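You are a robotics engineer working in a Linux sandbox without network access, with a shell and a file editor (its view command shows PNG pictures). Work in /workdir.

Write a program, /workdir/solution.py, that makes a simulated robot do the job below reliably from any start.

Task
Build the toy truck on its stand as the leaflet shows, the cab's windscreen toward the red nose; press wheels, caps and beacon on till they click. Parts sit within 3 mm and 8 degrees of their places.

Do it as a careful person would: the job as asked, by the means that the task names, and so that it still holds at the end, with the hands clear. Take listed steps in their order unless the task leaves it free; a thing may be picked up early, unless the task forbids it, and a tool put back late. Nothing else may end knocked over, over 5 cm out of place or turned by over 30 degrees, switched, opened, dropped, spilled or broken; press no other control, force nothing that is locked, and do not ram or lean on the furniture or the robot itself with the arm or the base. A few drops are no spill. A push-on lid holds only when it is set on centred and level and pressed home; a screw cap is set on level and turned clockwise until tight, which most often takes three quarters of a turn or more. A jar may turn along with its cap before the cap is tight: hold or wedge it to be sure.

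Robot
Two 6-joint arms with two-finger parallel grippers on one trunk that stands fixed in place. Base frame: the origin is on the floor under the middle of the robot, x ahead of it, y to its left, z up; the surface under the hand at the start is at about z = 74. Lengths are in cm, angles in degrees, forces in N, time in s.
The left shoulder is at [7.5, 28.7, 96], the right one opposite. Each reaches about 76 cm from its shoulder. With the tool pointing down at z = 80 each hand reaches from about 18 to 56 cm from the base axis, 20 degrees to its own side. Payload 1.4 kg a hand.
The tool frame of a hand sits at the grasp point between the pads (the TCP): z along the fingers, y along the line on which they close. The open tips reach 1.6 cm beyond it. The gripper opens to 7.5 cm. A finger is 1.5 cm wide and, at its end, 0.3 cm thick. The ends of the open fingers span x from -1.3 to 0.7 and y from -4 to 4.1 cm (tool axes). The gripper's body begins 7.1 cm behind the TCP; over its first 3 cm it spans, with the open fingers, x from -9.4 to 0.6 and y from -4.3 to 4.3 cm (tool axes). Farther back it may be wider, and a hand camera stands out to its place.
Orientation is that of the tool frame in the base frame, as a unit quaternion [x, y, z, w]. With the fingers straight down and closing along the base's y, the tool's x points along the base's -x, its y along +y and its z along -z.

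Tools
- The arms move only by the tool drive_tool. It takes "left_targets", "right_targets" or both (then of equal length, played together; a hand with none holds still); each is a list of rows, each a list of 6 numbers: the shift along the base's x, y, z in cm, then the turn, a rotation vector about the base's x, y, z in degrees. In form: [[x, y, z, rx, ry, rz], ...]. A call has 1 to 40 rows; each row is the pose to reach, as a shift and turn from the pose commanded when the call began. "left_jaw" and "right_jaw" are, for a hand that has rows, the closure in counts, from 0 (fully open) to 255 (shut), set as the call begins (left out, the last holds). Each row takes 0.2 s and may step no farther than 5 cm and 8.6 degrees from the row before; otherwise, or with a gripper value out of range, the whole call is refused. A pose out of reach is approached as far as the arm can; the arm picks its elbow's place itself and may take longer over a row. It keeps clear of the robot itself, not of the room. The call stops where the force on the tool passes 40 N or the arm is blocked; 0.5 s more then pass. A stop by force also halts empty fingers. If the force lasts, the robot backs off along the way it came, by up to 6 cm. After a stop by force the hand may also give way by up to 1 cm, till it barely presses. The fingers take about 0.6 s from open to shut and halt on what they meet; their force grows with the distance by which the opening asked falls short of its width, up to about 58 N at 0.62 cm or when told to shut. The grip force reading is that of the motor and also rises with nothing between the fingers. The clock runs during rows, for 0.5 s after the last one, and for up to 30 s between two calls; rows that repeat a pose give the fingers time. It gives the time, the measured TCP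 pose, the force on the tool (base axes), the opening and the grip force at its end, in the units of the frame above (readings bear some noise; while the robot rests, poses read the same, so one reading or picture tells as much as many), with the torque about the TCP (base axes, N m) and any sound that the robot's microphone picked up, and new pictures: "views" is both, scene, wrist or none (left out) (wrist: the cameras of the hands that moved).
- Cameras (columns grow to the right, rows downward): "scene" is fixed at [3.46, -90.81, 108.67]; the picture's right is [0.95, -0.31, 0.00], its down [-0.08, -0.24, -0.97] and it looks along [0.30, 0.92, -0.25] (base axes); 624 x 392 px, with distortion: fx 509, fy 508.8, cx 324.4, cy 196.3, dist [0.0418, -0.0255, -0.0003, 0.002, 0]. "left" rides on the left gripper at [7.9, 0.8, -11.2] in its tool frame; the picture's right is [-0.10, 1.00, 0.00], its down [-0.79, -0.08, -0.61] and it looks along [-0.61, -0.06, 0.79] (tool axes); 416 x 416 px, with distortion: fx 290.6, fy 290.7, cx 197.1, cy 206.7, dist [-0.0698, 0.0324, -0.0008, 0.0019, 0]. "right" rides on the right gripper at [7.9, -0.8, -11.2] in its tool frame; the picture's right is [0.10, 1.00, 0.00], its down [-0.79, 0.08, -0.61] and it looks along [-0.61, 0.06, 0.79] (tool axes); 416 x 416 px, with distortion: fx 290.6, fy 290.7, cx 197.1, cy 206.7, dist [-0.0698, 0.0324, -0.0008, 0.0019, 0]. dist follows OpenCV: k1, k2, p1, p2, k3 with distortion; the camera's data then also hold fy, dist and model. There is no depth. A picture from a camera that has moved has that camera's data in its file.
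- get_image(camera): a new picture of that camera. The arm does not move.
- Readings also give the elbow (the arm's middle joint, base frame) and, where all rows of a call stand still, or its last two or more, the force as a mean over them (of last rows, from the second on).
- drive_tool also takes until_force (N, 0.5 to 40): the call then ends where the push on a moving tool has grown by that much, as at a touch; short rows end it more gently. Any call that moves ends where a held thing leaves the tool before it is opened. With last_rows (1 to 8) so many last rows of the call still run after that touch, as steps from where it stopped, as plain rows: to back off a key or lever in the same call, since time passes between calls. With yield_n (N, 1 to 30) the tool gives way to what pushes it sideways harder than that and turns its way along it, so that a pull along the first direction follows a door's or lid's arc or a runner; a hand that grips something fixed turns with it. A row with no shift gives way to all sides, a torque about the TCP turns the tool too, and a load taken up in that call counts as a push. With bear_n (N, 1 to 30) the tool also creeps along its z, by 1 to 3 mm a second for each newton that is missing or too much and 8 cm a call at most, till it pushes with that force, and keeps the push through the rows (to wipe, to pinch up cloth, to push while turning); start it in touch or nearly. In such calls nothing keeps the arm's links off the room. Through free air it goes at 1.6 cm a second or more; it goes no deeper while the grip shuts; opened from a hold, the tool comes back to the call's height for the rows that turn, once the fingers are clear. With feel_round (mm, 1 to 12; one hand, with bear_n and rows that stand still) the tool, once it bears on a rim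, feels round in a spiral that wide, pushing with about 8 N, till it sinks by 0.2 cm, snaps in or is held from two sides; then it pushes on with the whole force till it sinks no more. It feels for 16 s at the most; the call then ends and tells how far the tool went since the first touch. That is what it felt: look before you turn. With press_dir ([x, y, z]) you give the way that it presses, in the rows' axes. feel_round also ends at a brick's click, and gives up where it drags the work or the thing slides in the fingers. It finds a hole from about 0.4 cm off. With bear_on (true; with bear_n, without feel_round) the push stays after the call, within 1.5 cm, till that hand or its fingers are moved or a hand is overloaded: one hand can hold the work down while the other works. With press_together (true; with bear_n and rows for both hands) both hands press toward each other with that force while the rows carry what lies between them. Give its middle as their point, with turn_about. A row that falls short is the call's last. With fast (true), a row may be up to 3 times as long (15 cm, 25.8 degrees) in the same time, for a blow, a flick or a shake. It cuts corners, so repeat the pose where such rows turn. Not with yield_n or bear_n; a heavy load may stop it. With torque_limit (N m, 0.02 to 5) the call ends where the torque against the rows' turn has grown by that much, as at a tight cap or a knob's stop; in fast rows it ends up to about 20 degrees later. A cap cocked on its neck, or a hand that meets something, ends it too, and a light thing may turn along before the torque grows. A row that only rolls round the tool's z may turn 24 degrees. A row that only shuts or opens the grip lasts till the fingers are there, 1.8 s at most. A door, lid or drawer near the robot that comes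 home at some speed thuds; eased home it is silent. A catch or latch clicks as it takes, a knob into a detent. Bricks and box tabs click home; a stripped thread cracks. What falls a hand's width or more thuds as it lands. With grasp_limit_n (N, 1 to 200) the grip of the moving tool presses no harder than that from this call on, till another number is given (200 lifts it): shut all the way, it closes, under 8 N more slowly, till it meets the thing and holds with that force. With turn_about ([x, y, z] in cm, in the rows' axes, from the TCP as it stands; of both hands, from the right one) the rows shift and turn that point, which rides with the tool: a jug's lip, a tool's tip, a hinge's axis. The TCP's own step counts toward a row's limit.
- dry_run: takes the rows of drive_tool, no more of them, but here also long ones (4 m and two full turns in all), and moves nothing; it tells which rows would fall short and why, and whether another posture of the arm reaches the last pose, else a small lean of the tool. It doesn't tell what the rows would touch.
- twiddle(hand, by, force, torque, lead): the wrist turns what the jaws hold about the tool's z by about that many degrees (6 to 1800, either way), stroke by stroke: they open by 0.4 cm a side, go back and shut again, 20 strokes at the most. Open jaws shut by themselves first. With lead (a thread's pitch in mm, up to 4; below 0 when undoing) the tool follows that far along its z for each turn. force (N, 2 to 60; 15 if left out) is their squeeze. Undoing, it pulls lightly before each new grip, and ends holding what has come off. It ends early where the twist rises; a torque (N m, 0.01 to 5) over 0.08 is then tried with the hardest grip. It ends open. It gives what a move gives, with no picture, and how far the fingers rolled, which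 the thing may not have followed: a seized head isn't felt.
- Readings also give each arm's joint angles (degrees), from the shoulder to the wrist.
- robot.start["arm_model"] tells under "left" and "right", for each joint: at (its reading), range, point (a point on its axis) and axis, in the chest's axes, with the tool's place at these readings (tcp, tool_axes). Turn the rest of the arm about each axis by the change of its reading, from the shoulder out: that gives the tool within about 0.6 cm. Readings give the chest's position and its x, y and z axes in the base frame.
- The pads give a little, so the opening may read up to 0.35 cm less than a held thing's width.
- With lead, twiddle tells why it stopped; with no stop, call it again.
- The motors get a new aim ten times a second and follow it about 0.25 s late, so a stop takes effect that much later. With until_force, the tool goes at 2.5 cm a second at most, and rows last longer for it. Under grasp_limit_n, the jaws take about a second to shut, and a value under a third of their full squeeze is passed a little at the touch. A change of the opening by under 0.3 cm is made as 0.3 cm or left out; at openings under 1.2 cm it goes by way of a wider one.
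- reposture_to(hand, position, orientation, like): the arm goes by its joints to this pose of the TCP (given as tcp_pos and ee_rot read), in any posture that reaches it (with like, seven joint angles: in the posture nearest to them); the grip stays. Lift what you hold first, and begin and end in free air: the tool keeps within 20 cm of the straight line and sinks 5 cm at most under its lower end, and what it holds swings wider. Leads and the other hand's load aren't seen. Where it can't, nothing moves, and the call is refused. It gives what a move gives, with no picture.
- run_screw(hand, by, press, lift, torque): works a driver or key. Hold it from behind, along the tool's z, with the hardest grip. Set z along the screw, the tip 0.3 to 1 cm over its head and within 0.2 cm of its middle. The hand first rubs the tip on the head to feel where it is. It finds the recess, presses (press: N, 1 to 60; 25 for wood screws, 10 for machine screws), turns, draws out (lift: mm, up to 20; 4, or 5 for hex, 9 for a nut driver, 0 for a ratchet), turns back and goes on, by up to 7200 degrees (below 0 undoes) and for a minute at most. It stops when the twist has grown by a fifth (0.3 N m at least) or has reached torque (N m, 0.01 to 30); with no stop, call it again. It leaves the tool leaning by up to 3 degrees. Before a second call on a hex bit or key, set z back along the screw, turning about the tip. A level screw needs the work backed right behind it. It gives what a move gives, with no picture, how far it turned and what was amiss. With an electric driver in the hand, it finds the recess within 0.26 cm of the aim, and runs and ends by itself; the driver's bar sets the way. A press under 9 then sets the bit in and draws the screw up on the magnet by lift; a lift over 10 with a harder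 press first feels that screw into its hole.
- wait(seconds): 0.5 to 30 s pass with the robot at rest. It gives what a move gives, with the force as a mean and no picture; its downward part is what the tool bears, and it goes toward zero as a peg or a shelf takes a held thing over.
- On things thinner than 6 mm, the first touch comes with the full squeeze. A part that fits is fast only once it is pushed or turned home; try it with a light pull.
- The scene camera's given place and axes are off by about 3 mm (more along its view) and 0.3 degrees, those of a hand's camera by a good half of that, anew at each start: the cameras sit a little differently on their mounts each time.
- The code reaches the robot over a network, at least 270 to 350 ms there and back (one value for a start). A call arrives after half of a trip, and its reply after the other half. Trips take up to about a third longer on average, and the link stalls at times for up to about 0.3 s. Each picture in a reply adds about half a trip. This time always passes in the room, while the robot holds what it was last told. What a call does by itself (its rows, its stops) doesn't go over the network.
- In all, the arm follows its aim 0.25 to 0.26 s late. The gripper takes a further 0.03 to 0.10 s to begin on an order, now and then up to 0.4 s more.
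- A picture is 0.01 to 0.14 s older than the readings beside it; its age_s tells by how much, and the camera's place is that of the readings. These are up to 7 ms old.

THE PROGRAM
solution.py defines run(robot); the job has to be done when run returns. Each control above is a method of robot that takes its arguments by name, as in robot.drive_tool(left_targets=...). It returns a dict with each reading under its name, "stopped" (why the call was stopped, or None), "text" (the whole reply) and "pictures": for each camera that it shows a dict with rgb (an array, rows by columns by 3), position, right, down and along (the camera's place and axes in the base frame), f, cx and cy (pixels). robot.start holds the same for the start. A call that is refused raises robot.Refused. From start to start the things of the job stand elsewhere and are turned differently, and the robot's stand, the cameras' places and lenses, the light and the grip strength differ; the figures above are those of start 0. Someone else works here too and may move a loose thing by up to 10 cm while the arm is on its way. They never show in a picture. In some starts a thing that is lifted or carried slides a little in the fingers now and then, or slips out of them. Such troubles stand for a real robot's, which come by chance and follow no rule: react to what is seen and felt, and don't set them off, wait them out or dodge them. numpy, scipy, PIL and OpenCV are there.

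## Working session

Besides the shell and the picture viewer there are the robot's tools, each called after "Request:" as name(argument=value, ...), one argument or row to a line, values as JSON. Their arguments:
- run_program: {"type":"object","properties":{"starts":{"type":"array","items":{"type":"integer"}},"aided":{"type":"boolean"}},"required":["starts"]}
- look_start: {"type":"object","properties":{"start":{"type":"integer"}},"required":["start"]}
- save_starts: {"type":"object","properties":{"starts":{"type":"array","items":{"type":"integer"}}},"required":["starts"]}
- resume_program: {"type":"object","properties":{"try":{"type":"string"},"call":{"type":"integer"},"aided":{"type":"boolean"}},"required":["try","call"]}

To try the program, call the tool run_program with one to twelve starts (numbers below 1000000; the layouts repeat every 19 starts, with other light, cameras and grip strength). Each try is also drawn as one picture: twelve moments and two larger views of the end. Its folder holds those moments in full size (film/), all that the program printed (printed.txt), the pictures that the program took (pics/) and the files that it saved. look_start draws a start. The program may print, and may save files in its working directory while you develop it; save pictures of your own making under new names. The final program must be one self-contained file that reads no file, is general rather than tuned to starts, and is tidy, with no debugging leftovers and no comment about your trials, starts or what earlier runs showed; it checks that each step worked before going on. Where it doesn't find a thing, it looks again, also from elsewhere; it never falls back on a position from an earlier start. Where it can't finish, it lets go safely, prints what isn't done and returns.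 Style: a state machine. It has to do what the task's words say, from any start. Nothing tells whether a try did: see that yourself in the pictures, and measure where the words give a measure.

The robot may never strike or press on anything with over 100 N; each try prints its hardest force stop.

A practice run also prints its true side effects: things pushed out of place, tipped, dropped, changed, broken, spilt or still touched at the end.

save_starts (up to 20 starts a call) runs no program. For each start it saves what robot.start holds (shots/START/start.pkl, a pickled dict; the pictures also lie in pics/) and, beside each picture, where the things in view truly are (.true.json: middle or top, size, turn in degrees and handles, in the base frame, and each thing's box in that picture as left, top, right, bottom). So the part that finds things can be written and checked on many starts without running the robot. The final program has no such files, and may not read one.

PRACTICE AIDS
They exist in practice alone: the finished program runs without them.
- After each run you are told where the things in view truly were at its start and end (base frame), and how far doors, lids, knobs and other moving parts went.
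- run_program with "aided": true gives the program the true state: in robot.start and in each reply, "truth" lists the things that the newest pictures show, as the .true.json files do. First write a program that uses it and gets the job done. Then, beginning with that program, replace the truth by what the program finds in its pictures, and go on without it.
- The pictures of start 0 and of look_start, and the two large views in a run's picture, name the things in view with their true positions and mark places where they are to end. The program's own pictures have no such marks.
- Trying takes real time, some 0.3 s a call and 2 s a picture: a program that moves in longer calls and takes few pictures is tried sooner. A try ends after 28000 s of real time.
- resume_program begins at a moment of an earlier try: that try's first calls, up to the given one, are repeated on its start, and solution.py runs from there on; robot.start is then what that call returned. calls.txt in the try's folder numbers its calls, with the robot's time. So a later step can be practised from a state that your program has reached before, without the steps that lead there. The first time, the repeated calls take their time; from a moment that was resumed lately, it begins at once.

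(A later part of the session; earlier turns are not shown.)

```bash
cd /workdir; cat src/g_scene.py
```

```text
# ---------------------------------------------------------------- what lies where

DECK_LEVEL = 76.5
ON_STAND = pose((0, 0, CHASSIS_LEVEL - MAT_LEVEL))
MAT_CELLS = np.array([(x, y, 0) for x in np.arange(-33, 33.1) for y in np.arange(-18.5, 9.6)])
ON_RESTS = pose((0, -14, DECK_LEVEL - MAT_LEVEL))


def camera_pose(picture):
    left, _, right = np.linalg.svd(np.array([picture['right'], picture['down'], picture['along']], float).T)
    return pose(picture['position'], left @ right)


def read_pose(reading, hand):
    return pose(reading[hand + '_tcp_pos'], Rotation.from_quat(reading[hand + '_ee_rot']).as_matrix())


class Thing:
    """One part in the room. It is sure once close pictures agree on it, and fitted once it is on the truck."""

    def __init__(self, kind):
        self.kind, self.shape = kind, kind.shape
        self.sightings = self.misses = self.troubles = self.carries = 0
        self.quality = 0.0
        self.sure = self.fitted = self.ends_known = False

    def __repr__(self):
        return self.kind.name


class Scene:
    """Follows the arms and all things through the pictures of the hand cameras."""

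    GOOD = 0.4

    def __init__(self, start):
        self.belief = Belief()
        self.things, self.lenses, self.mounts, self.openings = [], {}, {}, {}
        self.hints, self.cover, self.calibrated = [], np.full(len(MAT_CELLS), 0.6), set()
        self.chassis = self.stand = self.mat = self.leaflet = None
        self.read(start)
        for hand in SIDES:
            picture = start['pictures'][hand]
            self.lenses[hand] = Lens(picture)
            self.mounts[hand] = inverse(read_pose(start, hand)) @ camera_pose(picture)
            self.belief.put((hand, 'camera'), self.mounts[hand],
                            spread([0.15, 0.15, 0.25], 0.2, self.mounts[hand][:3, :3]), hand)

    def read(self, reading):
        for hand, side in SIDES.items():
            self.belief.read_joints(hand, arm_joints(side, read_pose(reading, hand)))
            self.openings[hand] = reading[hand + '_grip_width']

    def frame(self, key):
        return self.belief.frame(key)

    def holder(self, thing):
        parent = self.belief.parents[thing]
        return parent if parent in SIDES else None

    def of_kind(self, kind):
        return [thing for thing in self.things if thing.kind is kind]

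    def add(self, kind, frame, covariance, parent=None):
        thing = Thing(kind)
        self.things.append(thing)
        self.belief.put(thing, frame, covariance, parent)
        return thing

    def hint(self, kind, point, merit):
        """Notes a place where a part of this kind may be."""
        near = [hint for hint in self.hints if hint[0] is kind and np.linalg.norm(point - hint[1]) < 2.5]
        if all(merit > hint[2] for hint in near):
            self.hints = [hint for hint in self.hints if not any(hint is other for other in near)] + [(kind, point, merit)]

    def take_hint(self, kinds, reach):
        """The likeliest place for a part of one of these kinds, up to this far off the mat, or None."""
        known = [(thing.shape, inverse(self.frame(thing))) for thing in self.things if thing.sightings > 1 and not thing.fitted]
        hints = [hint for hint in self.hints if hint[0] in kinds and self.off_mat(hint[1]) < reach
                 and all(shape.distance(apply(back, [hint[1]]))[0] > 0.5 for shape, back in known)]
        best = max(hints, key=lambda hint: hint[2] - 0.03 * max(self.off_mat(hint[1]), 0), default=None)
        self.hints = [hint for hint in self.hints if hint is not best]
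        return best

    def forget(self, thing):
        self.hint(thing.kind, np.r_[self.frame(thing)[:2, 3], MAT_LEVEL + 1], 1.0 + thing.sure)
        for other in self.things:
            if self.belief.parents[other] is thing:
                self.belief.hand_over(other, None)
        self.things.remove(thing)
        self.belief.drop(thing)

    def blockers(self, hand, without=None, move=np.eye(4)):
        """What may stand between this hand's camera and a thing; move shifts the truck, its stand and the mat."""
        result = [(PLATFORM, np.eye(4))] + [(thing.shape, move @ self.frame(thing) if thing.fitted else self.frame(thing))
                                            for thing in self.things if thing is not without]
        for other, side in SIDES.items():
            opening = round(self.openings[other], 1)
            if other != hand:
                result.append((hand_shape(side, opening), self.frame(other)))
            elif without != hand:
                result.append((finger_shape(opening), self.frame(hand)))
        return result

    def observe(self, hand, picture):
        """Takes in a picture: corrects the camera's pose and the poses of the things in it."""
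        tool = camera_pose(picture) @ inverse(self.mounts[hand])
        self.belief.read_joints(hand, arm_joints(SIDES[hand], tool))
        view = View(self.lenses[hand], picture, self.frame((hand, 'camera')))
        view.hand, view.fits = hand, {}
        view.anchored = bool(self.mat) and self.anchor(view)
        for thing in sorted(self.things, key=lambda thing: (not thing.sure, thing is not self.chassis, -thing.shape.radius)):
            if not (thing is self.mat and view.anchored or thing in (self.mat, self.stand) and hand not in self.calibrated):
                self.track(view, thing)
                if not view.anchored and thing in view.fits and view.fits[thing].taken:
                    view.anchored = self.anchor(view)
        for thing in [thing for thing in self.things if not thing.fitted and not self.holder(thing)]:
            if thing.misses > (2.5 if thing.sure else min(thing.sightings, 2) - 0.1):
                self.forget(thing)
        if view.anchored:
            self.note_cover(view)
        return view

    def note_cover(self, view):
        """Keeps track of where the mat was last seen bare."""
        points = apply(self.frame(self.mat), MAT_CELLS)
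        index = np.flatnonzero(unit(view.camera[:3, 3] - points)[:, 2] > 0.45)
        index = index[view.sees(points[index], self.blockers(view.hand, self.mat))]
        if len(index):
            self.cover[index] += 0.5 * ((sample(view.bare, view.project(points[index])[None])[0] < 0.3) - self.cover[index])

    def anchor(self, view):
        """Places the camera by the mat's grid, unless one line might be taken for the next. Tells whether it did."""
        guess, camera, eye = self.frame(self.mat), (view.hand, 'camera'), view.camera[:3, 3]
        others = self.blockers(view.hand, self.mat)
        lines = Lines(view, GRID, guess, 0, others)
        if len(lines.points) < 8:
            return False
        middle = apply(guess, lines.points.mean(axis=0))
        slide = (np.eye(3) - np.outer(middle - eye, EZ) / (middle - eye)[2]) @ carry(middle - guess[:3, 3])[:3]
        doubt, lever = self.belief.doubt(self.mat, camera), carry(guess[:3, 3] - eye)
        leeway = 1.45 - 2.5 * np.sqrt(np.linalg.eigvalsh(slide @ doubt @ slide.T).max())
        fits = [Fit(GRID, guess, doubt + lever @ spread(0.1, 0.5) @ lever.T, [view], others, (3, 1.5, 0.8, 0.5), guess @ pose(shift))
                for shift in (np.zeros(3), lines.nearest_shift(guess)) if np.abs(shift).max() < leeway]
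        fit = max(fits, key=lambda fit: fit.support, default=None)
        if not fit or fit.support < 4 or Lines(view, GRID, fit.frame, 0, others).contrast() < 2:
            return False
        step, quality = self.grid_step(view, fit.frame)
        if quality < 0.45 and view.hand not in self.calibrated:
            return False
        self.calibrated.add(view.hand)
        if step.any():
            self.belief.loosen_arm(view.hand, 2.0)
            fit = Fit(GRID, guess, doubt + spread(2, 0.5), [view], others, (0.8, 0.5), fit.frame @ pose(step))
        change, floor = twist_between(guess, fit.frame), lever @ spread(0.012, 0.04) @ lever.T
        if change @ np.linalg.solve(doubt + fit.covariance + floor, change) > 40:
            self.belief.loosen_arm(view.hand)
        self.accept(view, self.mat, fit, floor)
        return True

    def grid_step(self, view, grid):
        """By how many squares the chassis shows a fit of the grid to be off, and how well the chassis then fits."""
        def quality(step):
            move = grid @ pose(step) @ inverse(self.frame(self.mat))
            others = self.blockers(view.hand, self.chassis, move)
            fit = Fit(CHASSIS.shape, move @ self.frame(self.chassis), spread(0.08, 1), [view], others, (1.5, 0.9))
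            return fit.quality if fit.expected > 60 else 0

        step, best = np.zeros(3), quality(np.zeros(3))
        if 0 < best < 0.42:
            rated = [(quality(np.array(other)), np.array(other)) for other in product((-2, 0, 2), (-2, 0, 2), (0,)) if any(other)]
            rival, other = max(rated, key=lambda item: item[0])
            if rival > max(0.45, best + 0.12):
                step, best = other, rival
        return step, best

    def track(self, view, thing):
        guess = self.frame(thing)
        if not self.in_sight(view, guess, thing.shape):
            return
        if thing not in (self.stand, self.mat):
            self.belief.loosen(thing, spread(0.005, 0.05))
        others = self.blockers(view.hand, thing)
        doubt = self.belief.doubt(thing, (view.hand, 'camera'))
        fit = self.search(view, thing.shape, guess, doubt, others)
        for shift, angle, poor in ((0.25, 1.5, 0.45), (1.0, 3, 0.3)) if thing is self.chassis else ():
            if fit.expected > 60 and (fit.surprise > 20 or fit.quality < poor):
                wider = self.search(view, thing.shape, guess, doubt + spread(shift, angle), others)
                if wider.quality > max(self.GOOD, fit.quality + 0.08 * (fit.surprise < 20)) - 0.01:
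                    fit = wider
                    self.jostle(4 * shift if view.anchored else 1)
                    if not view.anchored:
                        self.belief.loosen_arm(view.hand, 0.4 * shift)
        view.fits[thing] = fit
        fit.taken = max(fit.quality, fit.match - 0.2) > self.GOOD and fit.support > 6 and fit.surprise < 40
        if fit.taken:
            self.accept(view, thing, fit)
        elif fit.expected > 14 and thing.kind in LOOSE_KINDS:
            patch = Patch(view, thing.kind, view.project(apply(guess, thing.kind.anchor)), others)
            thing.misses += 1 if patch.filling(guess) < 0.55 else 0.3

    def jostle(self, share=1.0):
        """Allows for the chassis to have moved within the play of its stand."""
        self.belief.loosen(self.chassis, share ** 2 * spread([0.06, 0.06, 0.01], [0.3, 0.1, 1.2]))

    @staticmethod
    def in_sight(view, frame, shape):
        middle = apply(frame, shape.middle)
        depth = (middle - view.camera[:3, 3]) @ view.camera[:3, 2]
        if shape.radius > 20:
            return True
        if not 3 < depth < 30 + 8 * shape.radius:
            return False
        pixel, reach = view.project(middle), view.lens.f * shape.radius / depth
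        return (pixel > -reach).all() and (pixel < np.array(view.lens.size) + reach).all()

    @staticmethod
    def search(view, shape, guess, doubt, others):
        """Fits a shape, searching as widely as the doubt about it asks."""
        distance = np.linalg.norm(apply(guess, shape.middle) - view.camera[:3, 3])
        across = view.camera[:3, :2]
        blur = np.sqrt(np.trace(across.T @ doubt[:3, :3] @ across) / 2) * view.lens.f / distance
        doubt = doubt + spread(0.01, 0.05)
        starts = [guess]
        if blur > 1.5:
            edges = Edges(view, shape, guess, 0, others)
            if len(edges.points):
                shifts = edges.best_shifts(min(3 * blur + 2, 60), 3 if blur > 5 else 1)
                eye = view.camera[:3, 3]
                middle = edges.pixels.mean(axis=0)
                starts = [about(eye, swing(view.rays(middle), view.rays(middle + shift))) @ guess for shift in shifts]
        widths = (6, 4, 2.5, 1.5, 0.9) if blur > 5 else (3, 1.5, 0.9)
        fits = [Fit(shape, guess, doubt, [view], others, widths, start) for start in starts]
        return max(fits, key=lambda fit: fit.support)

    def accept(self, view, key, fit, floor=None):
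        """Puts a fit into the filter, trusting it no further than a floor, or than shapes and lenses allow."""
        if floor is None:
            offset = fit.frame[:3, 3] - view.camera[:3, 3]
            distance = np.linalg.norm(offset)
            depth = 0.04 if key in SIDES else 5.0 if self.holder(key) else 0.006 * distance ** 2 / key.shape.radius
            floor = spread([0.0008 * distance, 0.0008 * distance, max(depth, 0.003 * distance)], 0.15, swing(EZ, unit(offset)))
            floor += spread(0.15, 0.3) * (key is self.mat or key is self.leaflet)
        damping = np.linalg.inv(np.eye(6) + fit.information @ floor)
        self.belief.absorb(key, (view.hand, 'camera'), view.camera, fit.frame, damping @ fit.information,
                           damping @ fit.pull, alone=key is self.leaflet or fit.quality < 0.5 and view.hand in self.calibrated)
        view.camera = self.frame((view.hand, 'camera'))
        if key not in SIDES:
            key.sightings, key.misses, key.quality = key.sightings + 1, 0, fit.quality

    def check_fingers(self, view):
        """Learns how the camera sits on its hand from where it shows the fingertips."""
        shape = finger_shape(round(self.openings[view.hand], 2))
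        doubt = self.belief.doubt(view.hand, (view.hand, 'camera'))
        fit = Fit(shape, self.frame(view.hand), doubt, [view], widths=(6, 3, 1.5, 0.9))
        if fit.quality > 0.5:
            self.accept(view, view.hand, fit)
        return fit

    def blobs(self, view, colour, others):
        """Middle and area of each patch of a colour that no known thing accounts for."""
        mask = (view.share(colour) > 0.5).astype(np.uint8) * view.lens.inside
        for shape, frame in others:
            silhouette(view, shape, frame, mask, 0, rim=5)
        mask = cv2.morphologyEx(mask, cv2.MORPH_CLOSE, np.ones((3, 3), np.uint8))
        mask = cv2.morphologyEx(mask, cv2.MORPH_OPEN, np.ones((3, 3), np.uint8))
        _, _, stats, middles = cv2.connectedComponentsWithStats(mask)
        return [(middle, area) for middle, area in zip(middles[1:], stats[1:, cv2.CC_STAT_AREA]) if area > 15]

    def find_chassis(self, view):
        """Finds the chassis on its stand in a picture from above."""
        others = self.blockers(view.hand)
        blobs = sorted(self.blobs(view, 'red', others), key=lambda blob: -blob[1])[:12]
        wood = cv2.blur(view.share('wood'), (5, 5))
        grid = np.array([[x, y, 0] for x in np.linspace(-9, 7, 12) for y in np.linspace(-3.5, 3.5, 6)])
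        ring = np.array([[x, y, -2] for x in np.linspace(-9, 9, 12) for y in (-6.5, 6.5)])
        rated = []
        for pixel, _ in blobs:
            nose = view.on_level(pixel, CHASSIS_LEVEL)
            for yaw in np.arange(0, 360, 6) * DEG:
                for across in (-3.3, 0, 3.3):
                    frame = flat_pose(*nose, yaw) @ pose((-8.5, across, 0))
                    inside, around = (view.project(apply(frame, points))[None] for points in (grid, ring))
                    rated.append((sample(wood, inside).mean() * sample(view.share('mat'), around).mean(), frame))
        fits = []
        for _, guess in sorted(rated, key=lambda item: -item[0])[:4]:
            fits.append(self.search(view, CHASSIS.shape, guess, spread([1, 1, 2], 4), others))
        best = max(fits, key=lambda fit: fit.support, default=None)
        if best is None or best.quality < 0.33 or best.expected < 90:
            return False
        level = flat_pose(*best.frame[:2, 3], MAT_LEVEL, yaw_of(best.frame))
        self.mat = self.add(MAT, level, spread([10, 10, 0.001], [0.001, 0.001, 20]))
        self.stand = self.add(STAND, ON_STAND, spread(0.02, 0.05), self.mat)
        self.chassis = self.add(CHASSIS, ON_STAND, spread([0.05, 0.05, 0.015], [0.1, 0.05, 0.5]), self.mat)
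        for thing in self.things:
            thing.fitted = thing.sure = True
        doubt = self.belief.doubt(self.chassis, (view.hand, 'camera'))
        self.accept(view, self.chassis, Fit(CHASSIS.shape, level @ ON_STAND, doubt, [view], others, (1.5, 0.9), best.frame))
        self.anchor(view)
        return True

    def find_deck(self, view):
        """Looks for the deck on its rests."""
        rests, others = self.frame(self.mat) @ ON_RESTS, self.blockers(view.hand)
        own = spread([0.5, 0.5, 0.05], [1, 1, 3])
        doubt = own + self.belief.doubt(self.mat, (view.hand, 'camera'))
        guesses = [rests @ flat_pose(0, 0, 0, yaw) for yaw in (0, np.pi)]
        fit, guess = max(((self.search(view, DECK.shape, guess, doubt, others), guess) for guess in guesses),
                         key=lambda item: item[0].support)
        if fit.quality > 0.45 and fit.support > 60 and fit.surprise < 25:
            fit.guess, fit.own = guess, own
            self.adopt(view, self.add(DECK, guess, own), fit)

    def find_leaflet(self, view):
        """Looks for the leaflet behind the mat; till it is found, a wide one is assumed."""
        others, mat = self.blockers(view.hand), self.frame(self.mat)
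        doubt = spread([2, 2, 0.2], [1, 1, 4], mat[:3, :3])
        fits = [Fit(LEAFLET.shape, mat @ flat_pose(x, y, TABLE_LEVEL - MAT_LEVEL, 0), doubt, [view], others,
                    (12, 8, 4, 2, 1)) for x in np.arange(-10, 11, 2) for y in (13.5, 16)]
        fits = [fit for fit in fits if fit.quality > 0.65 and fit.support > 25 and fit.surprise < 12
                and np.linalg.eigvalsh(fit.covariance[:2, :2]).max() < 0.5 ** 2]
        if fits:
            best = max(fits, key=lambda fit: fit.support)
            self.leaflet = self.add(LEAFLET, best.frame, spread([0.7, 0.7, 0.2], [1.5, 1.5, 1.5]))
            self.leaflet.fitted = True

    def off_mat(self, points):
        """How far points lie outside the mat's outline; negative within it."""
        local = apply(inverse(self.frame(self.mat)), points)[..., :2]
        return np.maximum(np.array(MAT_BOX[::2]) - local, local - np.array(MAT_BOX[1::2])).max(axis=-1)

    def resting_guesses(self, view, kind, pixel):
        """The poses in which a part could rest so that its colour shows at this pixel."""
        edge = self.off_mat(view.on_level(pixel, MAT_LEVEL + 0.5))
        levels = [level for level, fits in ((MAT_LEVEL, edge < 1), (TABLE_LEVEL, edge > -1)) if fits]
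        for level in [DECK_LEVEL - 0.4] if kind is DECK else levels:
            for rest, height, yaws in kind.rests:
                for yaw in yaws:
                    rotation = turn(EZ, yaw) @ rest
                    anchor = rotation @ kind.anchor + (0.8 * height * EZ if kind.colour == 'bright' else 0)
                    yield pose(view.on_level(pixel, level + height + anchor[2]) - anchor, rotation)

    def identify(self, view, kind, pixel, others, loose=False, tries=5):
        """Fits of a part to the patch of its colour at this pixel, the likeliest first."""
        point, patch = view.on_level(pixel, MAT_LEVEL + 1), Patch(view, kind, pixel, others)
        guesses = sorted(self.resting_guesses(view, kind, pixel), key=patch.overlap, reverse=True)
        loose = loose or abs(self.off_mat(point)) < kind.shape.radius + 0.5
        own = spread([1, 1, 0.5], [15, 15, 15]) if loose else spread([1, 1, 0.05], [1.5, 1.5, 15])
        lever = carry(point - self.frame(self.mat)[:3, 3])
        doubt = own + lever @ self.belief.doubt(self.mat, (view.hand, 'camera')) @ lever.T
        fits = []
        for guess in guesses[:tries]:
            if patch.overlap(guess) > 0.3:
                fit = Fit(kind.shape, guess, doubt, [view], others, (5, 3, 1.5, 0.9))
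                fit.guess, fit.own, fit.loose, fit.overlap = guess, own, loose, patch.overlap(fit.frame)
                fit.merit = fit.quality + fit.overlap - 0.01 * fit.surprise
                fits.append(fit)
        return sorted(fits, key=lambda fit: -fit.merit)

    def intrudes(self, shape, frame, things):
        """Those of the things that a shape at this pose would be well inside of."""
        points = apply(frame, shape.cloud)
        return [thing for thing in things if thing is not self.mat and np.mean(
            thing.shape.distance(apply(inverse(self.frame(thing)), points)) < (-0.4 if thing.fitted else 0)) > 0.1]

    def discover(self, view, kinds, reach, keen=False):
        """Adds the parts of these kinds that the view shows within reach of the mat; if keen, in odd poses too."""
        if DECK in kinds and not self.of_kind(DECK):
            self.find_deck(view)
        for kind in kinds:
            others = self.blockers(view.hand)
            masks = [item for item in others if item[0] is not MAT.shape]
            for pixel, area in self.blobs(view, kind.colour, masks):
                point = view.on_level(pixel, MAT_LEVEL + 1)
                distance = np.linalg.norm(point - view.camera[:3, 3])
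                size = area * (distance / view.lens.f) ** 2
                if distance > 42 or self.off_mat(point) > reach or not kind.sizes[0] < size < kind.sizes[1]:
                    continue
                fits = self.identify(view, kind, pixel, others)[:1]
                if keen:
                    fits += self.identify(view, kind, pixel, others, loose=True)[:1]
                fit = next((fit for fit in fits if self.convincing(view, kind, fit, others)
                            and not self.intrudes(kind.shape, fit.frame, self.things)), None)
                if fit:
                    thing = self.add(kind, fit.guess, fit.own)
                    self.adopt(view, thing, fit)
                    for other in [other for other in self.things if not other.sure and other.shape.radius < kind.shape.radius]:
                        if self.intrudes(other.shape, self.frame(other), [thing]):
                            self.forget(other)
                    others = self.blockers(view.hand)
                elif fits and fits[0].merit > 0.8 and not keen:
                    self.hint(kind, fits[0].frame[:3, 3], fits[0].merit)

    @staticmethod
    def convincing(view, kind, fit, others):
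        shown = view.sees(apply(fit.frame, kind.shape.cloud), [item for item in others if item[0] is not MAT.shape]).mean()
        return (fit.quality > 0.5 and fit.overlap > 0.6 and fit.support > 6 and fit.surprise < 25
                and shown > (0.6 if kind is DECK or fit.merit > 1.45 and fit.support > 20 else 0.8))

    def adopt(self, view, thing, fit):
        """Begins a thing's estimate anew from a fit."""
        self.belief.put(thing, fit.guess, fit.own)
        thing.sure = thing.ends_known = False
        fit.taken, view.fits[thing] = True, fit
        self.accept(view, thing, fit)

    def review(self, view, thing):
        """Weighs the tracked pose of a loose part against fresh fits. Tells whether it stood."""
        kind, tracked = thing.kind, view.fits.get(thing)
        others, pixel = self.blockers(view.hand, thing), view.project(apply(self.frame(thing), kind.anchor))
        fits = self.identify(view, kind, pixel, others) + self.identify(view, kind, pixel, others, loose=True, tries=2)
        fresh = max(fits, key=lambda fit: fit.merit - 0.06 * fit.loose, default=None)
        if tracked and tracked.taken and (not fresh or thing.kind.apart(fresh.frame, tracked.frame) < 0.35
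                                          or tracked.quality + Patch(view, kind, pixel, others).overlap(tracked.frame) > fresh.merit - 0.07):
            return True
        if fresh and self.convincing(view, kind, fresh, others):
            self.adopt(view, thing, fresh)
        return False

    def relocate(self, view, thing, doubt, earlier=None):
        """Seeks a thing that may have moved by about this much (base axes), and moves it if it is clearly elsewhere.

        A held thing has moved only if the new pose suits this view far better than it suits an earlier one.
        """
        guess, others, tracked = self.frame(thing), self.blockers(view.hand, thing), view.fits.get(thing)
        twists = np.random.default_rng(0).multivariate_normal(np.zeros(6), doubt, 16) * (np.arange(16) > 0)[:, None]
        wide = doubt + self.belief.doubt(thing, (view.hand, 'camera'))
        fits = [Fit(thing.shape, guess, wide, [view], others, (6, 3, 1.5, 0.9), twisted(guess, twist)) for twist in twists]
        fit = max(fits, key=lambda fit: fit.support * (fit.match + fit.quality) * np.exp(-0.01 * fit.surprise))
        before = tracked.quality + tracked.match if tracked and tracked.surprise < 12 else 0.7
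        fit.taken = fit.quality + fit.match > max(before + 0.22, 1.1) and fit.support > 6 and fit.surprise < 25
        if fit.taken and earlier:
            earlier.camera = view.camera
            trials = [Fit(thing.shape, frame, spread(0.01, 0.1), [shown], others, (1.2,))
                      for shown in (view, earlier) for frame in (fit.frame, guess)]
            fit.taken = np.dot([1, -1, -1, 1], [trial.quality + trial.match for trial in trials]) > 0.5
        if fit.taken:
            axes = np.kron(np.eye(2), self.frame(self.belief.parents[thing])[:3, :3])
            self.belief.loosen(thing, axes.T @ doubt @ axes)
            self.accept(view, thing, fit)
            view.fits[thing] = fit
        return fit.taken

    def settle(self, thing):
        """A part that is clear of the mat's edge, and nearly in one of its resting poses, is in that pose."""
        frame, kind = self.frame(thing), thing.kind
        edge = self.off_mat(apply(frame, kind.shape.corners))
        if kind is DECK or edge.min() < 0.1 and edge.max() > -0.1:
            return
        for rest, height, _ in kind.rests:
            up = unit(frame[2, :3] * ([1, 1, 0] if abs(rest[2, 2]) < 0.5 else EZ) + 1e-9) if kind.spun else rest[2]
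            level = height + (MAT_LEVEL if edge.max() < 0 else TABLE_LEVEL)
            settled = pose((*frame[:2, 3], level), swing(frame[:3, :3] @ up, EZ) @ frame[:3, :3])
            change, sureness = twist_between(frame, settled), np.diag([0, 0, 0.03 ** -2, (0.7 * DEG) ** -2, (0.7 * DEG) ** -2, 0])
            if change @ np.linalg.solve(self.belief.doubt(thing, None) + spread(0.06, 2), change) < 12:
                self.belief.absorb(thing, None, np.eye(4), settled, sureness, np.zeros(6), alone=True)
                return

    def shows_post(self, view, top, without):
        """Whether the view shows the bare end of a post at this point; None if it cannot tell."""
        points = top - np.array([0.15, 0.3, 0.45])[:, None] * EZ
        others = [item for item in self.blockers(view.hand, without) if item[0] is not CHASSIS.shape]
        if not view.sees(points, others).all() or np.linalg.norm(top - view.camera[:3, 3]) > 26:
            return None
        shifts = np.array(list(product((-2, 0, 2), repeat=2)))
        return bool(sample(view.share('wood'), view.project(points) + shifts[:, None]).mean(axis=1).max() > 0.6)

    def check_ends(self, view, thing):
        """Looks for the hole in the end of a round part that faces the camera, and turns the estimate over if need be."""
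        frame, reach = self.frame(thing), thing.shape.half[2]
        facing = unit(view.camera[:3, 3] - frame[:3, 3]) @ frame[:3, 2]
        spots = [np.c_[circle(radius, count=10), np.full(10, np.sign(facing) * reach)] for radius in (0.08, 0.5)]
        points = apply(frame, np.concatenate(spots))
        if abs(facing) < 0.4 or not view.sees(points, self.blockers(view.hand, thing)).all():
            return
        light = sample(view.smooth, view.project(points)[None])[0].max(axis=1)
        if (np.median(light[:10]) < 0.72 * np.median(light[10:])) == (facing > 0):
            self.belief.values[thing] = self.belief.values[thing] @ pose(rotation=turn(EX, np.pi))
        thing.ends_known = True

    def grasp(self, hand, thing, axis):
        """The fingers have shut on a part: that centres it and turns this axis of it across them."""
        self.belief.hand_over(thing, hand)
        held = self.belief.values[thing]
        axis = unit(held[1, :3] * [1, 1, 0]) if thing.kind.spun else axis
        held = pose(held[:3, 3] * [1, 0, 1], swing(held[:3, :3] @ axis, EY) @ held[:3, :3])
        self.belief.values[thing] = held
        self.belief.loosen(thing, spread([0.06, 1, 0.03], [20, 1.5, 20]))
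        self.belief.absorb(thing, hand, np.eye(4), held, np.diag([0, 0.02 ** -2, 0, (0.5 * DEG) ** -2, 0, (0.5 * DEG) ** -2]),
                           np.zeros(6), alone=True)
```

```bash
cd /workdir; cat src/j_plan.py
```

```text
# ---------------------------------------------------------------- choosing grasps

class Grasps:
    """The ways to take one kind of part, as poses of the tool in the part's frame.

    A pinch is the axis that the fingers close on, the part's width along it, the middle and half size
    of the face or line that the fingers can touch, the spots on it to aim at, and a cost.
    """

    def __init__(self, kind, pinches):
        self.shape, self.fitting = kind.shape, {}
        rows = []
        for axis, width, middle, half, aims, cost in pinches:
            grid = np.stack(np.meshgrid(*(np.linspace(-h, h, 1 + int(12 * h)) for h in half)), axis=-1).reshape(-1, 3)
            for sense, angle in product((1,) if kind.spun else (1, -1), np.arange(0, 360, 5) * DEG):
                rotation = axes_from(sense * axis, turn(axis, angle) @ np.roll(axis, 1))
                for aim, bite in product(aims, (-0.2, 0.1, 0.35, 0.65, 1.0, 1.5)):
                    offset = np.array([-0.04 - 0.15 * bite, 0, 1.6 - bite]) - aim @ rotation
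                    x, _, z = (grid @ rotation + offset).T
                    held = (x < 0.43) & (z < 1.45) & (x > -0.45 - 0.76 * (1.6 - z))
                    cover = np.hypot(np.ptp(x[held]), np.ptp(z[held])) if held.any() else 0
                    if cover > 0.4 and (bite > 0.3 or not kind.spun or abs(rotation[2, 2]) > 0.5):
                        rows.append((pose(middle - rotation @ offset, rotation), width,
                                     cost + 0.8 * ramp(cover, 1.3, 0.4) + 0.3 * ramp(bite, 1.0, -0.2)))
        self.frames, self.widths, self.costs = (np.array(column) for column in zip(*rows))

    def fits(self, index, side):
        """Whether the hand itself keeps clear of the part in this grasp."""
        if (index, side) not in self.fitting:
            points = apply(inverse(self.frames[index]), self.shape.cloud)
            hand = hand_shape(side, round(self.widths[index] + 0.4, 1))
            self.fitting[index, side] = hand.distance(points).min() > 0.1
        return self.fitting[index, side]


MIDDLE = np.zeros(3)
SIGHT = unit([-7.9, 0, 11.2])
PINCHES = {
    MOTOR: [(EX, 6.3, MIDDLE, (0, 0.9, 0.7), [MIDDLE], 0), (EZ, 1.86, 0.5 * EX, (0.9, 1.1, 0), [MIDDLE], 0),
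            (EY, 2.2, 0.9 * EX, (1.4, 0, 0.9), [MIDDLE], 0)],
    WHEEL: [(EY, 4.2, MIDDLE, (0, 0, 0.6), [MIDDLE, 0.35 * EZ], 0)],
    SPACER: [(EY, 1.3, MIDDLE, (0, 0, 1.15), [0.45 * EZ, -0.45 * EZ], 0)],
    CAP: [(EY, 1.3, MIDDLE, (0, 0, 0.7), [MIDDLE], 0)],
    BEACON: [(EY, 1.6, MIDDLE, (0, 0, 0.75), [MIDDLE], 0)],
    DECK: [(EY, 5.6, np.array([along, 0, -0.2]), (2, 0, 0.2), [MIDDLE], 0.15 * abs(along)) for along in (0, -4, 4)],
    BATTERY: [(EX, 4.6, MIDDLE, (0, 1.3, 0.8), [0.2 * EZ], 0), (EY, 2.6, MIDDLE, (2, 0, 0.8), [0.2 * EZ], 0)],
    CAB: [(EX, 4.0, MIDDLE, (0, 2, 1.8), [0.3 * EZ], 0), (EY, 4.6, MIDDLE, (1.8, 0, 1.8), [0.3 * EZ], 0)],
}


@lru_cache(maxsize=None)
def grasps_of(kind):
    return Grasps(kind, PINCHES[kind])


@lru_cache(maxsize=200)
def hand_points(side, opening):
    """A few points at the hand's extremes, and more that cover it."""
    shape = hand_shape(side, opening)
    cloud = shape.cloud[shape.cloud[:, 2] > -14]
    cells = np.round(cloud / np.where(cloud[:, 2:] > -1.5, 0.45, 1.6))
    leans = np.array([[np.sin(angle), across, np.cos(angle)] for angle in (-1.1, -0.3, 0.3, 1.1) for across in (-0.2, 0.2)])
    extremes = shape.corners[np.unique((shape.corners @ leans.T).argmax(axis=0))]
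    return extremes, cloud[np.unique(cells, axis=0, return_index=True)[1]]


def lookalikes(kind, frame, spins=24):
    """The poses in which a part takes up the same room; the first has a round part's y axis level."""
    if not kind.spun:
        return [frame @ pose(rotation=turn(EZ, angle * DEG)) for angle in range(0, 360, kind.period)]
    level = np.arctan2(frame[2, 1], frame[2, 0])
    flips = [np.eye(3), turn(EY, np.pi)] if kind.period == 180 else [np.eye(3)]
    return [frame @ pose(rotation=turn(EZ, level + 2 * np.pi * k / spins) @ flip) for flip in flips for k in range(spins)]


class Stand:
    """What each grasp costs one hand at each of some places of a part.

    A place has poses that are alike, and offsets along which the hand comes and goes. The costs
    are first guessed from the relief and put right, when one is wanted, by an exact check.
    """

    def __init__(self, room, relief, kind, places, gape, usable):
        self.room, self.grasps, self.gape = room, grasps_of(kind), gape
        self.offsets = [offsets for _, offsets in places]
        self.frames = np.array([frame for frames, _ in places for frame in frames])
        self.bounds = np.cumsum([0] + [len(frames) for frames, _ in places])
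        self.costs = np.full((len(self.frames), len(self.grasps.frames)), np.inf, np.float32)
        self.checked = set()
        downward = self.frames[:, 2, :3] @ self.grasps.frames[:, :3, 2].T < -0.45
        for width in np.unique(self.grasps.widths):
            rows, columns = np.nonzero(downward & (self.grasps.widths == width) & usable)
            tools = self.frames[rows] @ self.grasps.frames[columns]
            extremes, cover = hand_points(room.side, self.opening(width))
            keep = self.clearance(relief, tools, extremes) > 0.1
            rows, columns, tools = rows[keep], columns[keep], tools[keep]
            free = joint_room(room.scene.belief.joints_for(room.hand, tools))
            keep = free > 3 * DEG
            rows, columns, tools, free = rows[keep], columns[keep], tools[keep], free[keep]
            gaps = self.clearance(relief, tools, cover)
            self.costs[rows, columns] = (np.where(gaps > 0.1, 1.2 * ramp(gaps, 0.55, 0.1), np.inf) + ramp(free, 16 * DEG, 3 * DEG)
                                         + 1.5 * (1 + tools[:, 2, 2]) + 2 * np.abs(tools[:, 2, 1]) + self.grasps.costs[columns] / 2)
        self.best = np.minimum.reduceat(self.costs, self.bounds[:-1], axis=0)

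    @staticmethod
    def clearance(relief, tools, points):
        return relief.above(points @ tools[:, :3, :3].transpose(0, 2, 1) + tools[:, None, :3, 3]).min(axis=1, initial=9)

    def opening(self, width):
        return round(min(width + self.gape, OPEN), 1)

    def row(self, place, grasp):
        return self.bounds[place] + self.costs[self.bounds[place]:self.bounds[place + 1], grasp].argmin()

    def frame(self, place, grasp):
        return self.frames[self.row(place, grasp)]

    def confirm(self, place, grasp):
        """Checks the best pose for this place and grasp, and tells whether its cost stands."""
        row = self.row(place, grasp)
        if (row, grasp) in self.checked:
            return True
        self.checked.add((row, grasp))
        if not self.grasps.fits(grasp, self.room.side):
            self.costs[:, grasp] = self.best[:, grasp] = np.inf
            return False
        tool, gap, belief = self.frames[row] @ self.grasps.frames[grasp], np.inf, self.room.scene.belief
        for offset in self.offsets[place]:
            solve = belief.joints_near if offset is self.offsets[place][-1] else belief.joints_for
            joints = solve(self.room.hand, shifted(tool, offset))
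            if joint_room(joints) < 2 * DEG or not self.room.arm_fits(joints):
                gap = -1
            if gap > 0:
                opening = self.opening(self.grasps.widths[grasp])
                gap = min(gap, self.room.hand_gap(belief.tool_at(self.room.hand, joints), opening))
        extra = 0.6 * ramp(gap, 0.3, 0.05) if gap > 0.05 else np.inf
        self.costs[row, grasp] += extra
        self.best[place, grasp] = self.costs[self.bounds[place]:self.bounds[place + 1], grasp].min()
        return extra < 0.15


class Move:
    """One carry of a part by one hand: to a seat, or else to a rest on the mat."""

    def __init__(self, start, end, place, grasp, cost):
        self.hand, self.cost, self.place = start.room.hand, cost, place
        self.source, self.target = start.frame(0, grasp), end.frame(place, grasp)
        self.grasp, self.width = start.grasps.frames[grasp], start.grasps.widths[grasp]
        self.opening, self.seat, self.lean = start.opening(self.width), None, 0.0


class Planner:
    """Finds how to bring a part to one of its seats, by way of a rest on the mat if need be."""

    LIFT = [np.zeros(3), 1.5 * EZ, 3.5 * EZ]
    REGRASP = 1.5

    def __init__(self, scene, thing, seats, failures=0):
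        self.scene, self.thing, self.kind = scene, thing, thing.kind
        self.rooms = [Room(scene, hand, [thing], alone=True) for hand in SIDES]
        self.relief = Relief(self.rooms[0])
        self.ends = [(seat, lean) for seat in seats for lean in seat.leans]
        self.goals = self.stands([(lookalikes(self.kind, seat.pose(seat.short, lean)), seat.way_in())
                                  for seat, lean in self.ends], 0.5)
        chance = np.random.default_rng(failures)
        for goal in self.goals:
            rises = goal.frames[:, 2, :3] @ (goal.grasps.frames[:, :3, :3] @ -SIGHT).T
            goal.costs += 7 * ramp(np.arcsin(rises.clip(-1, 1)), 42 * DEG, 12 * DEG)
            goal.costs += np.repeat([abs(lean) / (5 * DEG) for _, lean in self.ends], np.diff(goal.bounds))[:, None]
            goal.costs += min(0.3 * failures, 1.5) * chance.random((len(goal.costs), 1), np.float32)
            goal.costs += min(0.3 * failures, 1.5) * chance.random(goal.costs.shape[1], np.float32)
            goal.best = np.minimum.reduceat(goal.costs, goal.bounds[:-1], axis=0)

    def stands(self, places, gape, usable=True):
        return [Stand(room, self.relief, self.kind, places, gape, usable) for room in self.rooms]

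    def spots(self):
        """Free places on the mat, well apart from one another."""
        mat = self.scene.frame(self.scene.mat)
        x, y = np.meshgrid(np.arange(MAT_BOX[0] + 4, MAT_BOX[1] - 3.9, 1.5), np.arange(MAT_BOX[2] + 4, MAT_BOX[3] - 3.9, 1.5))
        points = apply(mat, np.c_[x.ravel(), y.ravel(), np.zeros(x.size)])
        taken = self.rooms[0].cloud[(self.rooms[0].cloud[:, 2] > MAT_LEVEL + 0.3) & (self.rooms[0].cloud[:, 2] < MAT_LEVEL + 12)]
        covered = np.r_[taken, apply(mat, MAT_CELLS[self.scene.cover > 0.45])]
        free = np.minimum(*(cKDTree(some[:, :2]).query(points[:, :2])[0] + more for some, more in ((taken, 0), (covered, 0.7))))
        free[self.relief.above(points) < -0.3] = 0
        spots = []
        while len(spots) < 8 and free.max() > self.kind.shape.radius + 1:
            spots.append(points[free.argmax()])
            free[np.linalg.norm(points - spots[-1], axis=1) < 7] = 0
        return spots

    def rests(self):
        """Poses in which the part may be let go on the mat, each with the pose that it settles in."""
        result = []
        for spot in self.spots():
            for rest, height, yaws in self.kind.rests[:3]:
                leans = (0, -15, 15) if self.kind is MOTOR and abs(rest[2, 2]) < 0.5 else (0,)
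                for yaw in yaws:
                    spins = 2 if len(yaws) > 1 else 24
                    settled = lookalikes(self.kind, pose(spot + height * EZ, turn(EZ, yaw) @ rest), spins)
                    for lean in leans:
                        rotation = turn(EZ, yaw) @ rest @ turn(EX, lean * DEG)
                        clear = 0.08 - (self.kind.shape.corners @ rotation[2]).min()
                        result.append((lookalikes(self.kind, pose(spot + clear * EZ, rotation), spins), settled, abs(lean) / 50))
        return result

    @staticmethod
    def cheapest(starts, ends, onward=0.0, limit=400):
        """The best move from a start to an end that is clear of everything, or None."""
        for _ in range(limit):
            totals = np.array([start.best + end.best + np.reshape(onward, (-1, 1)) for start, end in zip(starts, ends)])
            arm, place, grasp = np.unravel_index(totals.argmin(), totals.shape)
            if not np.isfinite(totals[arm, place, grasp]):
                return None
            if starts[arm].confirm(0, grasp) and ends[arm].confirm(place, grasp):
                return Move(starts[arm], ends[arm], place, grasp, totals[arm, place, grasp])
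        return None

    def plan(self):
        """The next move for the part, or None."""
        here = [(lookalikes(self.kind, self.scene.frame(self.thing)), self.LIFT)]
        for gape, depth in ((1.2, 1), (0.6, 1), (0.8, 2)):
            starts = self.stands(here, gape)
            direct = self.cheapest(starts, self.goals)
            if direct:
                direct.seat, direct.lean = self.ends[direct.place]
            moves = [direct] if direct and direct.cost < 3 else [direct, self.by_rests(starts, depth)]
            if any(moves):
                return min(filter(None, moves), key=lambda move: move.cost)
        return None

    def by_rests(self, starts, depth):
        """The first move of the best way to a seat over this many rests, or None."""
        rests = self.rests()
        takes = np.isfinite([start.best[0] for start in starts]).any(axis=0)
        gives = np.isfinite([goal.best.min(axis=0) for goal in self.goals]).any(axis=0)
        if not rests or not takes.any() or not gives.any():
            return None
        downs = self.stands([(frames, self.LIFT) for frames, _, _ in rests], 0.8, takes | (depth > 1))
        ups = self.stands([(frames, self.LIFT) for _, frames, _ in rests], 1.2, gives | (depth > 1))
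        here = self.scene.frame(self.thing)[:3, 3]
        toll = self.REGRASP + np.array([cost + 0.01 * np.linalg.norm(frames[0][:3, 3] - here) for frames, _, cost in rests])
        for _ in range(300):
            ends, onward, stages = self.goals, np.zeros(len(self.ends)), []
            for _ in range(depth):
                totals = np.array([up.best + (end.best + onward[:, None]).min(axis=0) for up, end in zip(ups, ends)])
                stages.append((ends, onward, totals))
                ends, onward = downs, toll + totals.min(axis=(0, 2))
            move = self.cheapest(starts, downs, onward)
            if move is None or self.goes_on(move.place, ups, stages):
                return move
        return None

    @staticmethod
    def goes_on(place, ups, stages):
        """Checks the best moves that would follow from a rest."""
        for ends, onward, totals in reversed(stages):
            arm, grasp = np.unravel_index(totals[:, place].argmin(), totals[:, place].shape)
            source, place = place, (ends[arm].best[:, grasp] + onward).argmin()
            if not (ends[arm].confirm(place, grasp) and ups[arm].confirm(source, grasp)):
                return False
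        return True


class Seat:
    """The place of a part on the thing in another seat. The part goes in along -z of its base.

    These are distances from home: it meets the mouth at stroke, is pushed toward each of the stages, and rests
    at short when it is let go.
    """

    WAYS = {CHASSIS: (0, (), 0), MOTOR: (0.6, (0.12, -0.08), 0), WHEEL: (0.92, (0.35, -0.15), 0.2),
            SPACER: (3.5, (3.0, 2.55), 2.7), DECK: (1.2, (0.6, 0.15), 0.15), CAP: (0.8, (0.25, 0.08), 0.2),
            BATTERY: (0.5, (0.0,), 0), CAB: (0.5, (0.0,), 0), BEACON: (0.8, (0.25, 0.08), 0.2)}

    def __init__(self, scene, kind, base, frame):
        self.scene, self.kind, self.base, self.frame = scene, kind, base, frame
        self.stroke, self.stages, self.short = self.WAYS[kind]
        self.push_fit, self.lift = kind in HOLLOW, 2.6 if kind is WHEEL else 1.5
        self.leans = np.array([0, -5, 5, -9, 9, -13, 13] if kind is MOTOR else [0]) * DEG
        self.thing, self.done, self.clicked, self.presses = None, False, False, 0

    @property
    def inward(self):
        return -self.scene.frame(self.base.thing)[:3, 2]

    def pose(self, short=0.0, lean=0.0):
        """The part's pose this far short of home; a motor may lean in its cradle, on one long edge."""
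        frame = self.scene.frame(self.base.thing) @ self.frame @ pose(rotation=turn(EX, lean))
        return shifted(frame, -(short + 0.85 * abs(lean)) * self.inward)

    def way_in(self):
        mouth = -(self.stroke - self.short + 1.0) * self.inward
        return [np.zeros(3), mouth, mouth + self.lift * EZ]

    def left(self, frame):
        """How far a part at this pose is short of home."""
        return (self.pose()[:3, 3] - frame[:3, 3]) @ self.inward

    def holds(self, frame):
        """Whether a part at this pose is in the seat, if not yet pressed home."""
        home = self.pose()
        aside = np.linalg.norm(np.cross(frame[:3, 3] - home[:3, 3], self.inward))
        if self.kind.spun:
            tilt = np.arcsin(min(np.linalg.norm(np.cross(frame[:3, 2], home[:3, 2])), 1))
        else:
            tilt = min(np.linalg.norm(twist_between(alike, home)[3:]) for alike in lookalikes(self.kind, frame))
        loose = self.push_fit and not self.clicked
        return (aside < (0.4 if loose else 0.27) and self.left(frame) < (0.65 if loose else 0.22)
                and tilt < (15 if loose else 9 if self.kind.spun else 5) * DEG)


def leaflet_steps(scene):
    """The seats on the truck, step by step as the leaflet has them."""
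    stand = Seat(scene, CHASSIS, None, None)
    stand.thing = scene.chassis
    motors = [Seat(scene, MOTOR, stand, pose((4.15 * sx, 2.65 * sy, 1.1), axes_from(-sx * sy * EZ, sy * EY)))
              for sx, sy in CORNERS]
    wheels = [Seat(scene, WHEEL, motor, pose((AXLE_X, 0, 2.11))) for motor in motors]
    spacers = [Seat(scene, SPACER, stand, pose((POST_X * sx, POST_Y * sy, 1.15))) for sx, sy in CORNERS]
    deck = Seat(scene, DECK, stand, pose((0, 0, 2.7)))
    caps = [Seat(scene, CAP, stand, pose((POST_X * sx, POST_Y * sy, 3.4))) for sx, sy in CORNERS]
    battery = Seat(scene, BATTERY, deck, pose((-3.6, 0, 0.8)))
    cab = Seat(scene, CAB, deck, pose((4.6, 0, 1.8)))
    beacon = Seat(scene, BEACON, cab, pose((0, 0, 2.55)))
    return [motors, wheels, spacers, [deck], caps, [battery], [cab], [beacon]]


FINGERTIPS = np.array([-0.04, 0, 1.6])


def squeezing_poses(seat):
    """Poses of the tool, with costs, from which its fingers press a wheel and its motor together."""
    motor = seat.scene.frame(seat.base.thing)
    for sense, lean, roll in product((1, -1), np.arange(-60, 61, 5) * DEG, np.arange(-16, 17, 2) * DEG):
        rotation = turn(motor[:3, 0], roll) @ axes_from(sense * motor[:3, 2], -EZ) @ turn(EY, lean)
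        tips = apply(motor, (AXLE_X, 0, 1.1)) + (0.3 - 0.4 * abs(lean)) * rotation[:, 2]
        yield pose(tips - rotation @ FINGERTIPS, rotation), abs(lean) + abs(roll) / (5 * DEG)


def pressing_poses(seat):
    """Poses of the tool, with costs, in which its shut fingertips rest on top of a part."""
    top = apply(seat.pose(seat.short), (0, 0, seat.kind.shape.half[2]))
    for yaw, lean, roll in product(np.arange(0, 360, 15) * DEG, np.arange(-40, 41, 10) * DEG, np.arange(-30, 31, 10) * DEG):
        rotation = turn(EZ, yaw) @ turn(EX, roll) @ turn(EY, lean) @ DOWN
        corner = FINGERTIPS - np.array([0.6, 0.27, 0]) * np.clip(8 * rotation[2], -1, 1)
        yield pose(top - rotation @ corner, rotation), 0.5 * np.hypot(lean, roll) + 0.1 * np.hypot(*(rotation @ (WRIST_TO_TCP + 5 * EZ))[:2])


def best_pose(scene, poses, opening, without, working):
    """The hand and the pose, out of these, that are clear of everything and cost least."""
    tools, costs = (np.array(column) for column in zip(*poses))
    ranked = []
    for hand in SIDES:
        room = Room(scene, hand, without, alone=True)
        free = np.minimum(*(joint_room(scene.belief.joints_for(hand, tools + pose(up * EZ) - np.eye(4))) for up in (0, 2)))
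        totals = costs + ramp(free, 16 * DEG, 0) + 0.3 * (hand != working)
        ranked += [(totals[index], room, tools[index]) for index in np.flatnonzero(free > 1.5 * DEG)]
    best = np.inf, None, None
    for total, room, tool in sorted(ranked, key=lambda item: item[0]):
        if total < best[0] and room.arm_fits(scene.belief.joints_for(room.hand, tool)):
            gap = min(room.hand_gap(shifted(tool, up * EZ), opening) for up in (0, 1.5, 3))
            if gap > 0.03 and total + ramp(gap, 0.4, 0) < best[0]:
                best = total + ramp(gap, 0.4, 0), room.hand, tool
    if not best[1]:
        raise Setback('no room to press the part home')
    return best[1:]
```

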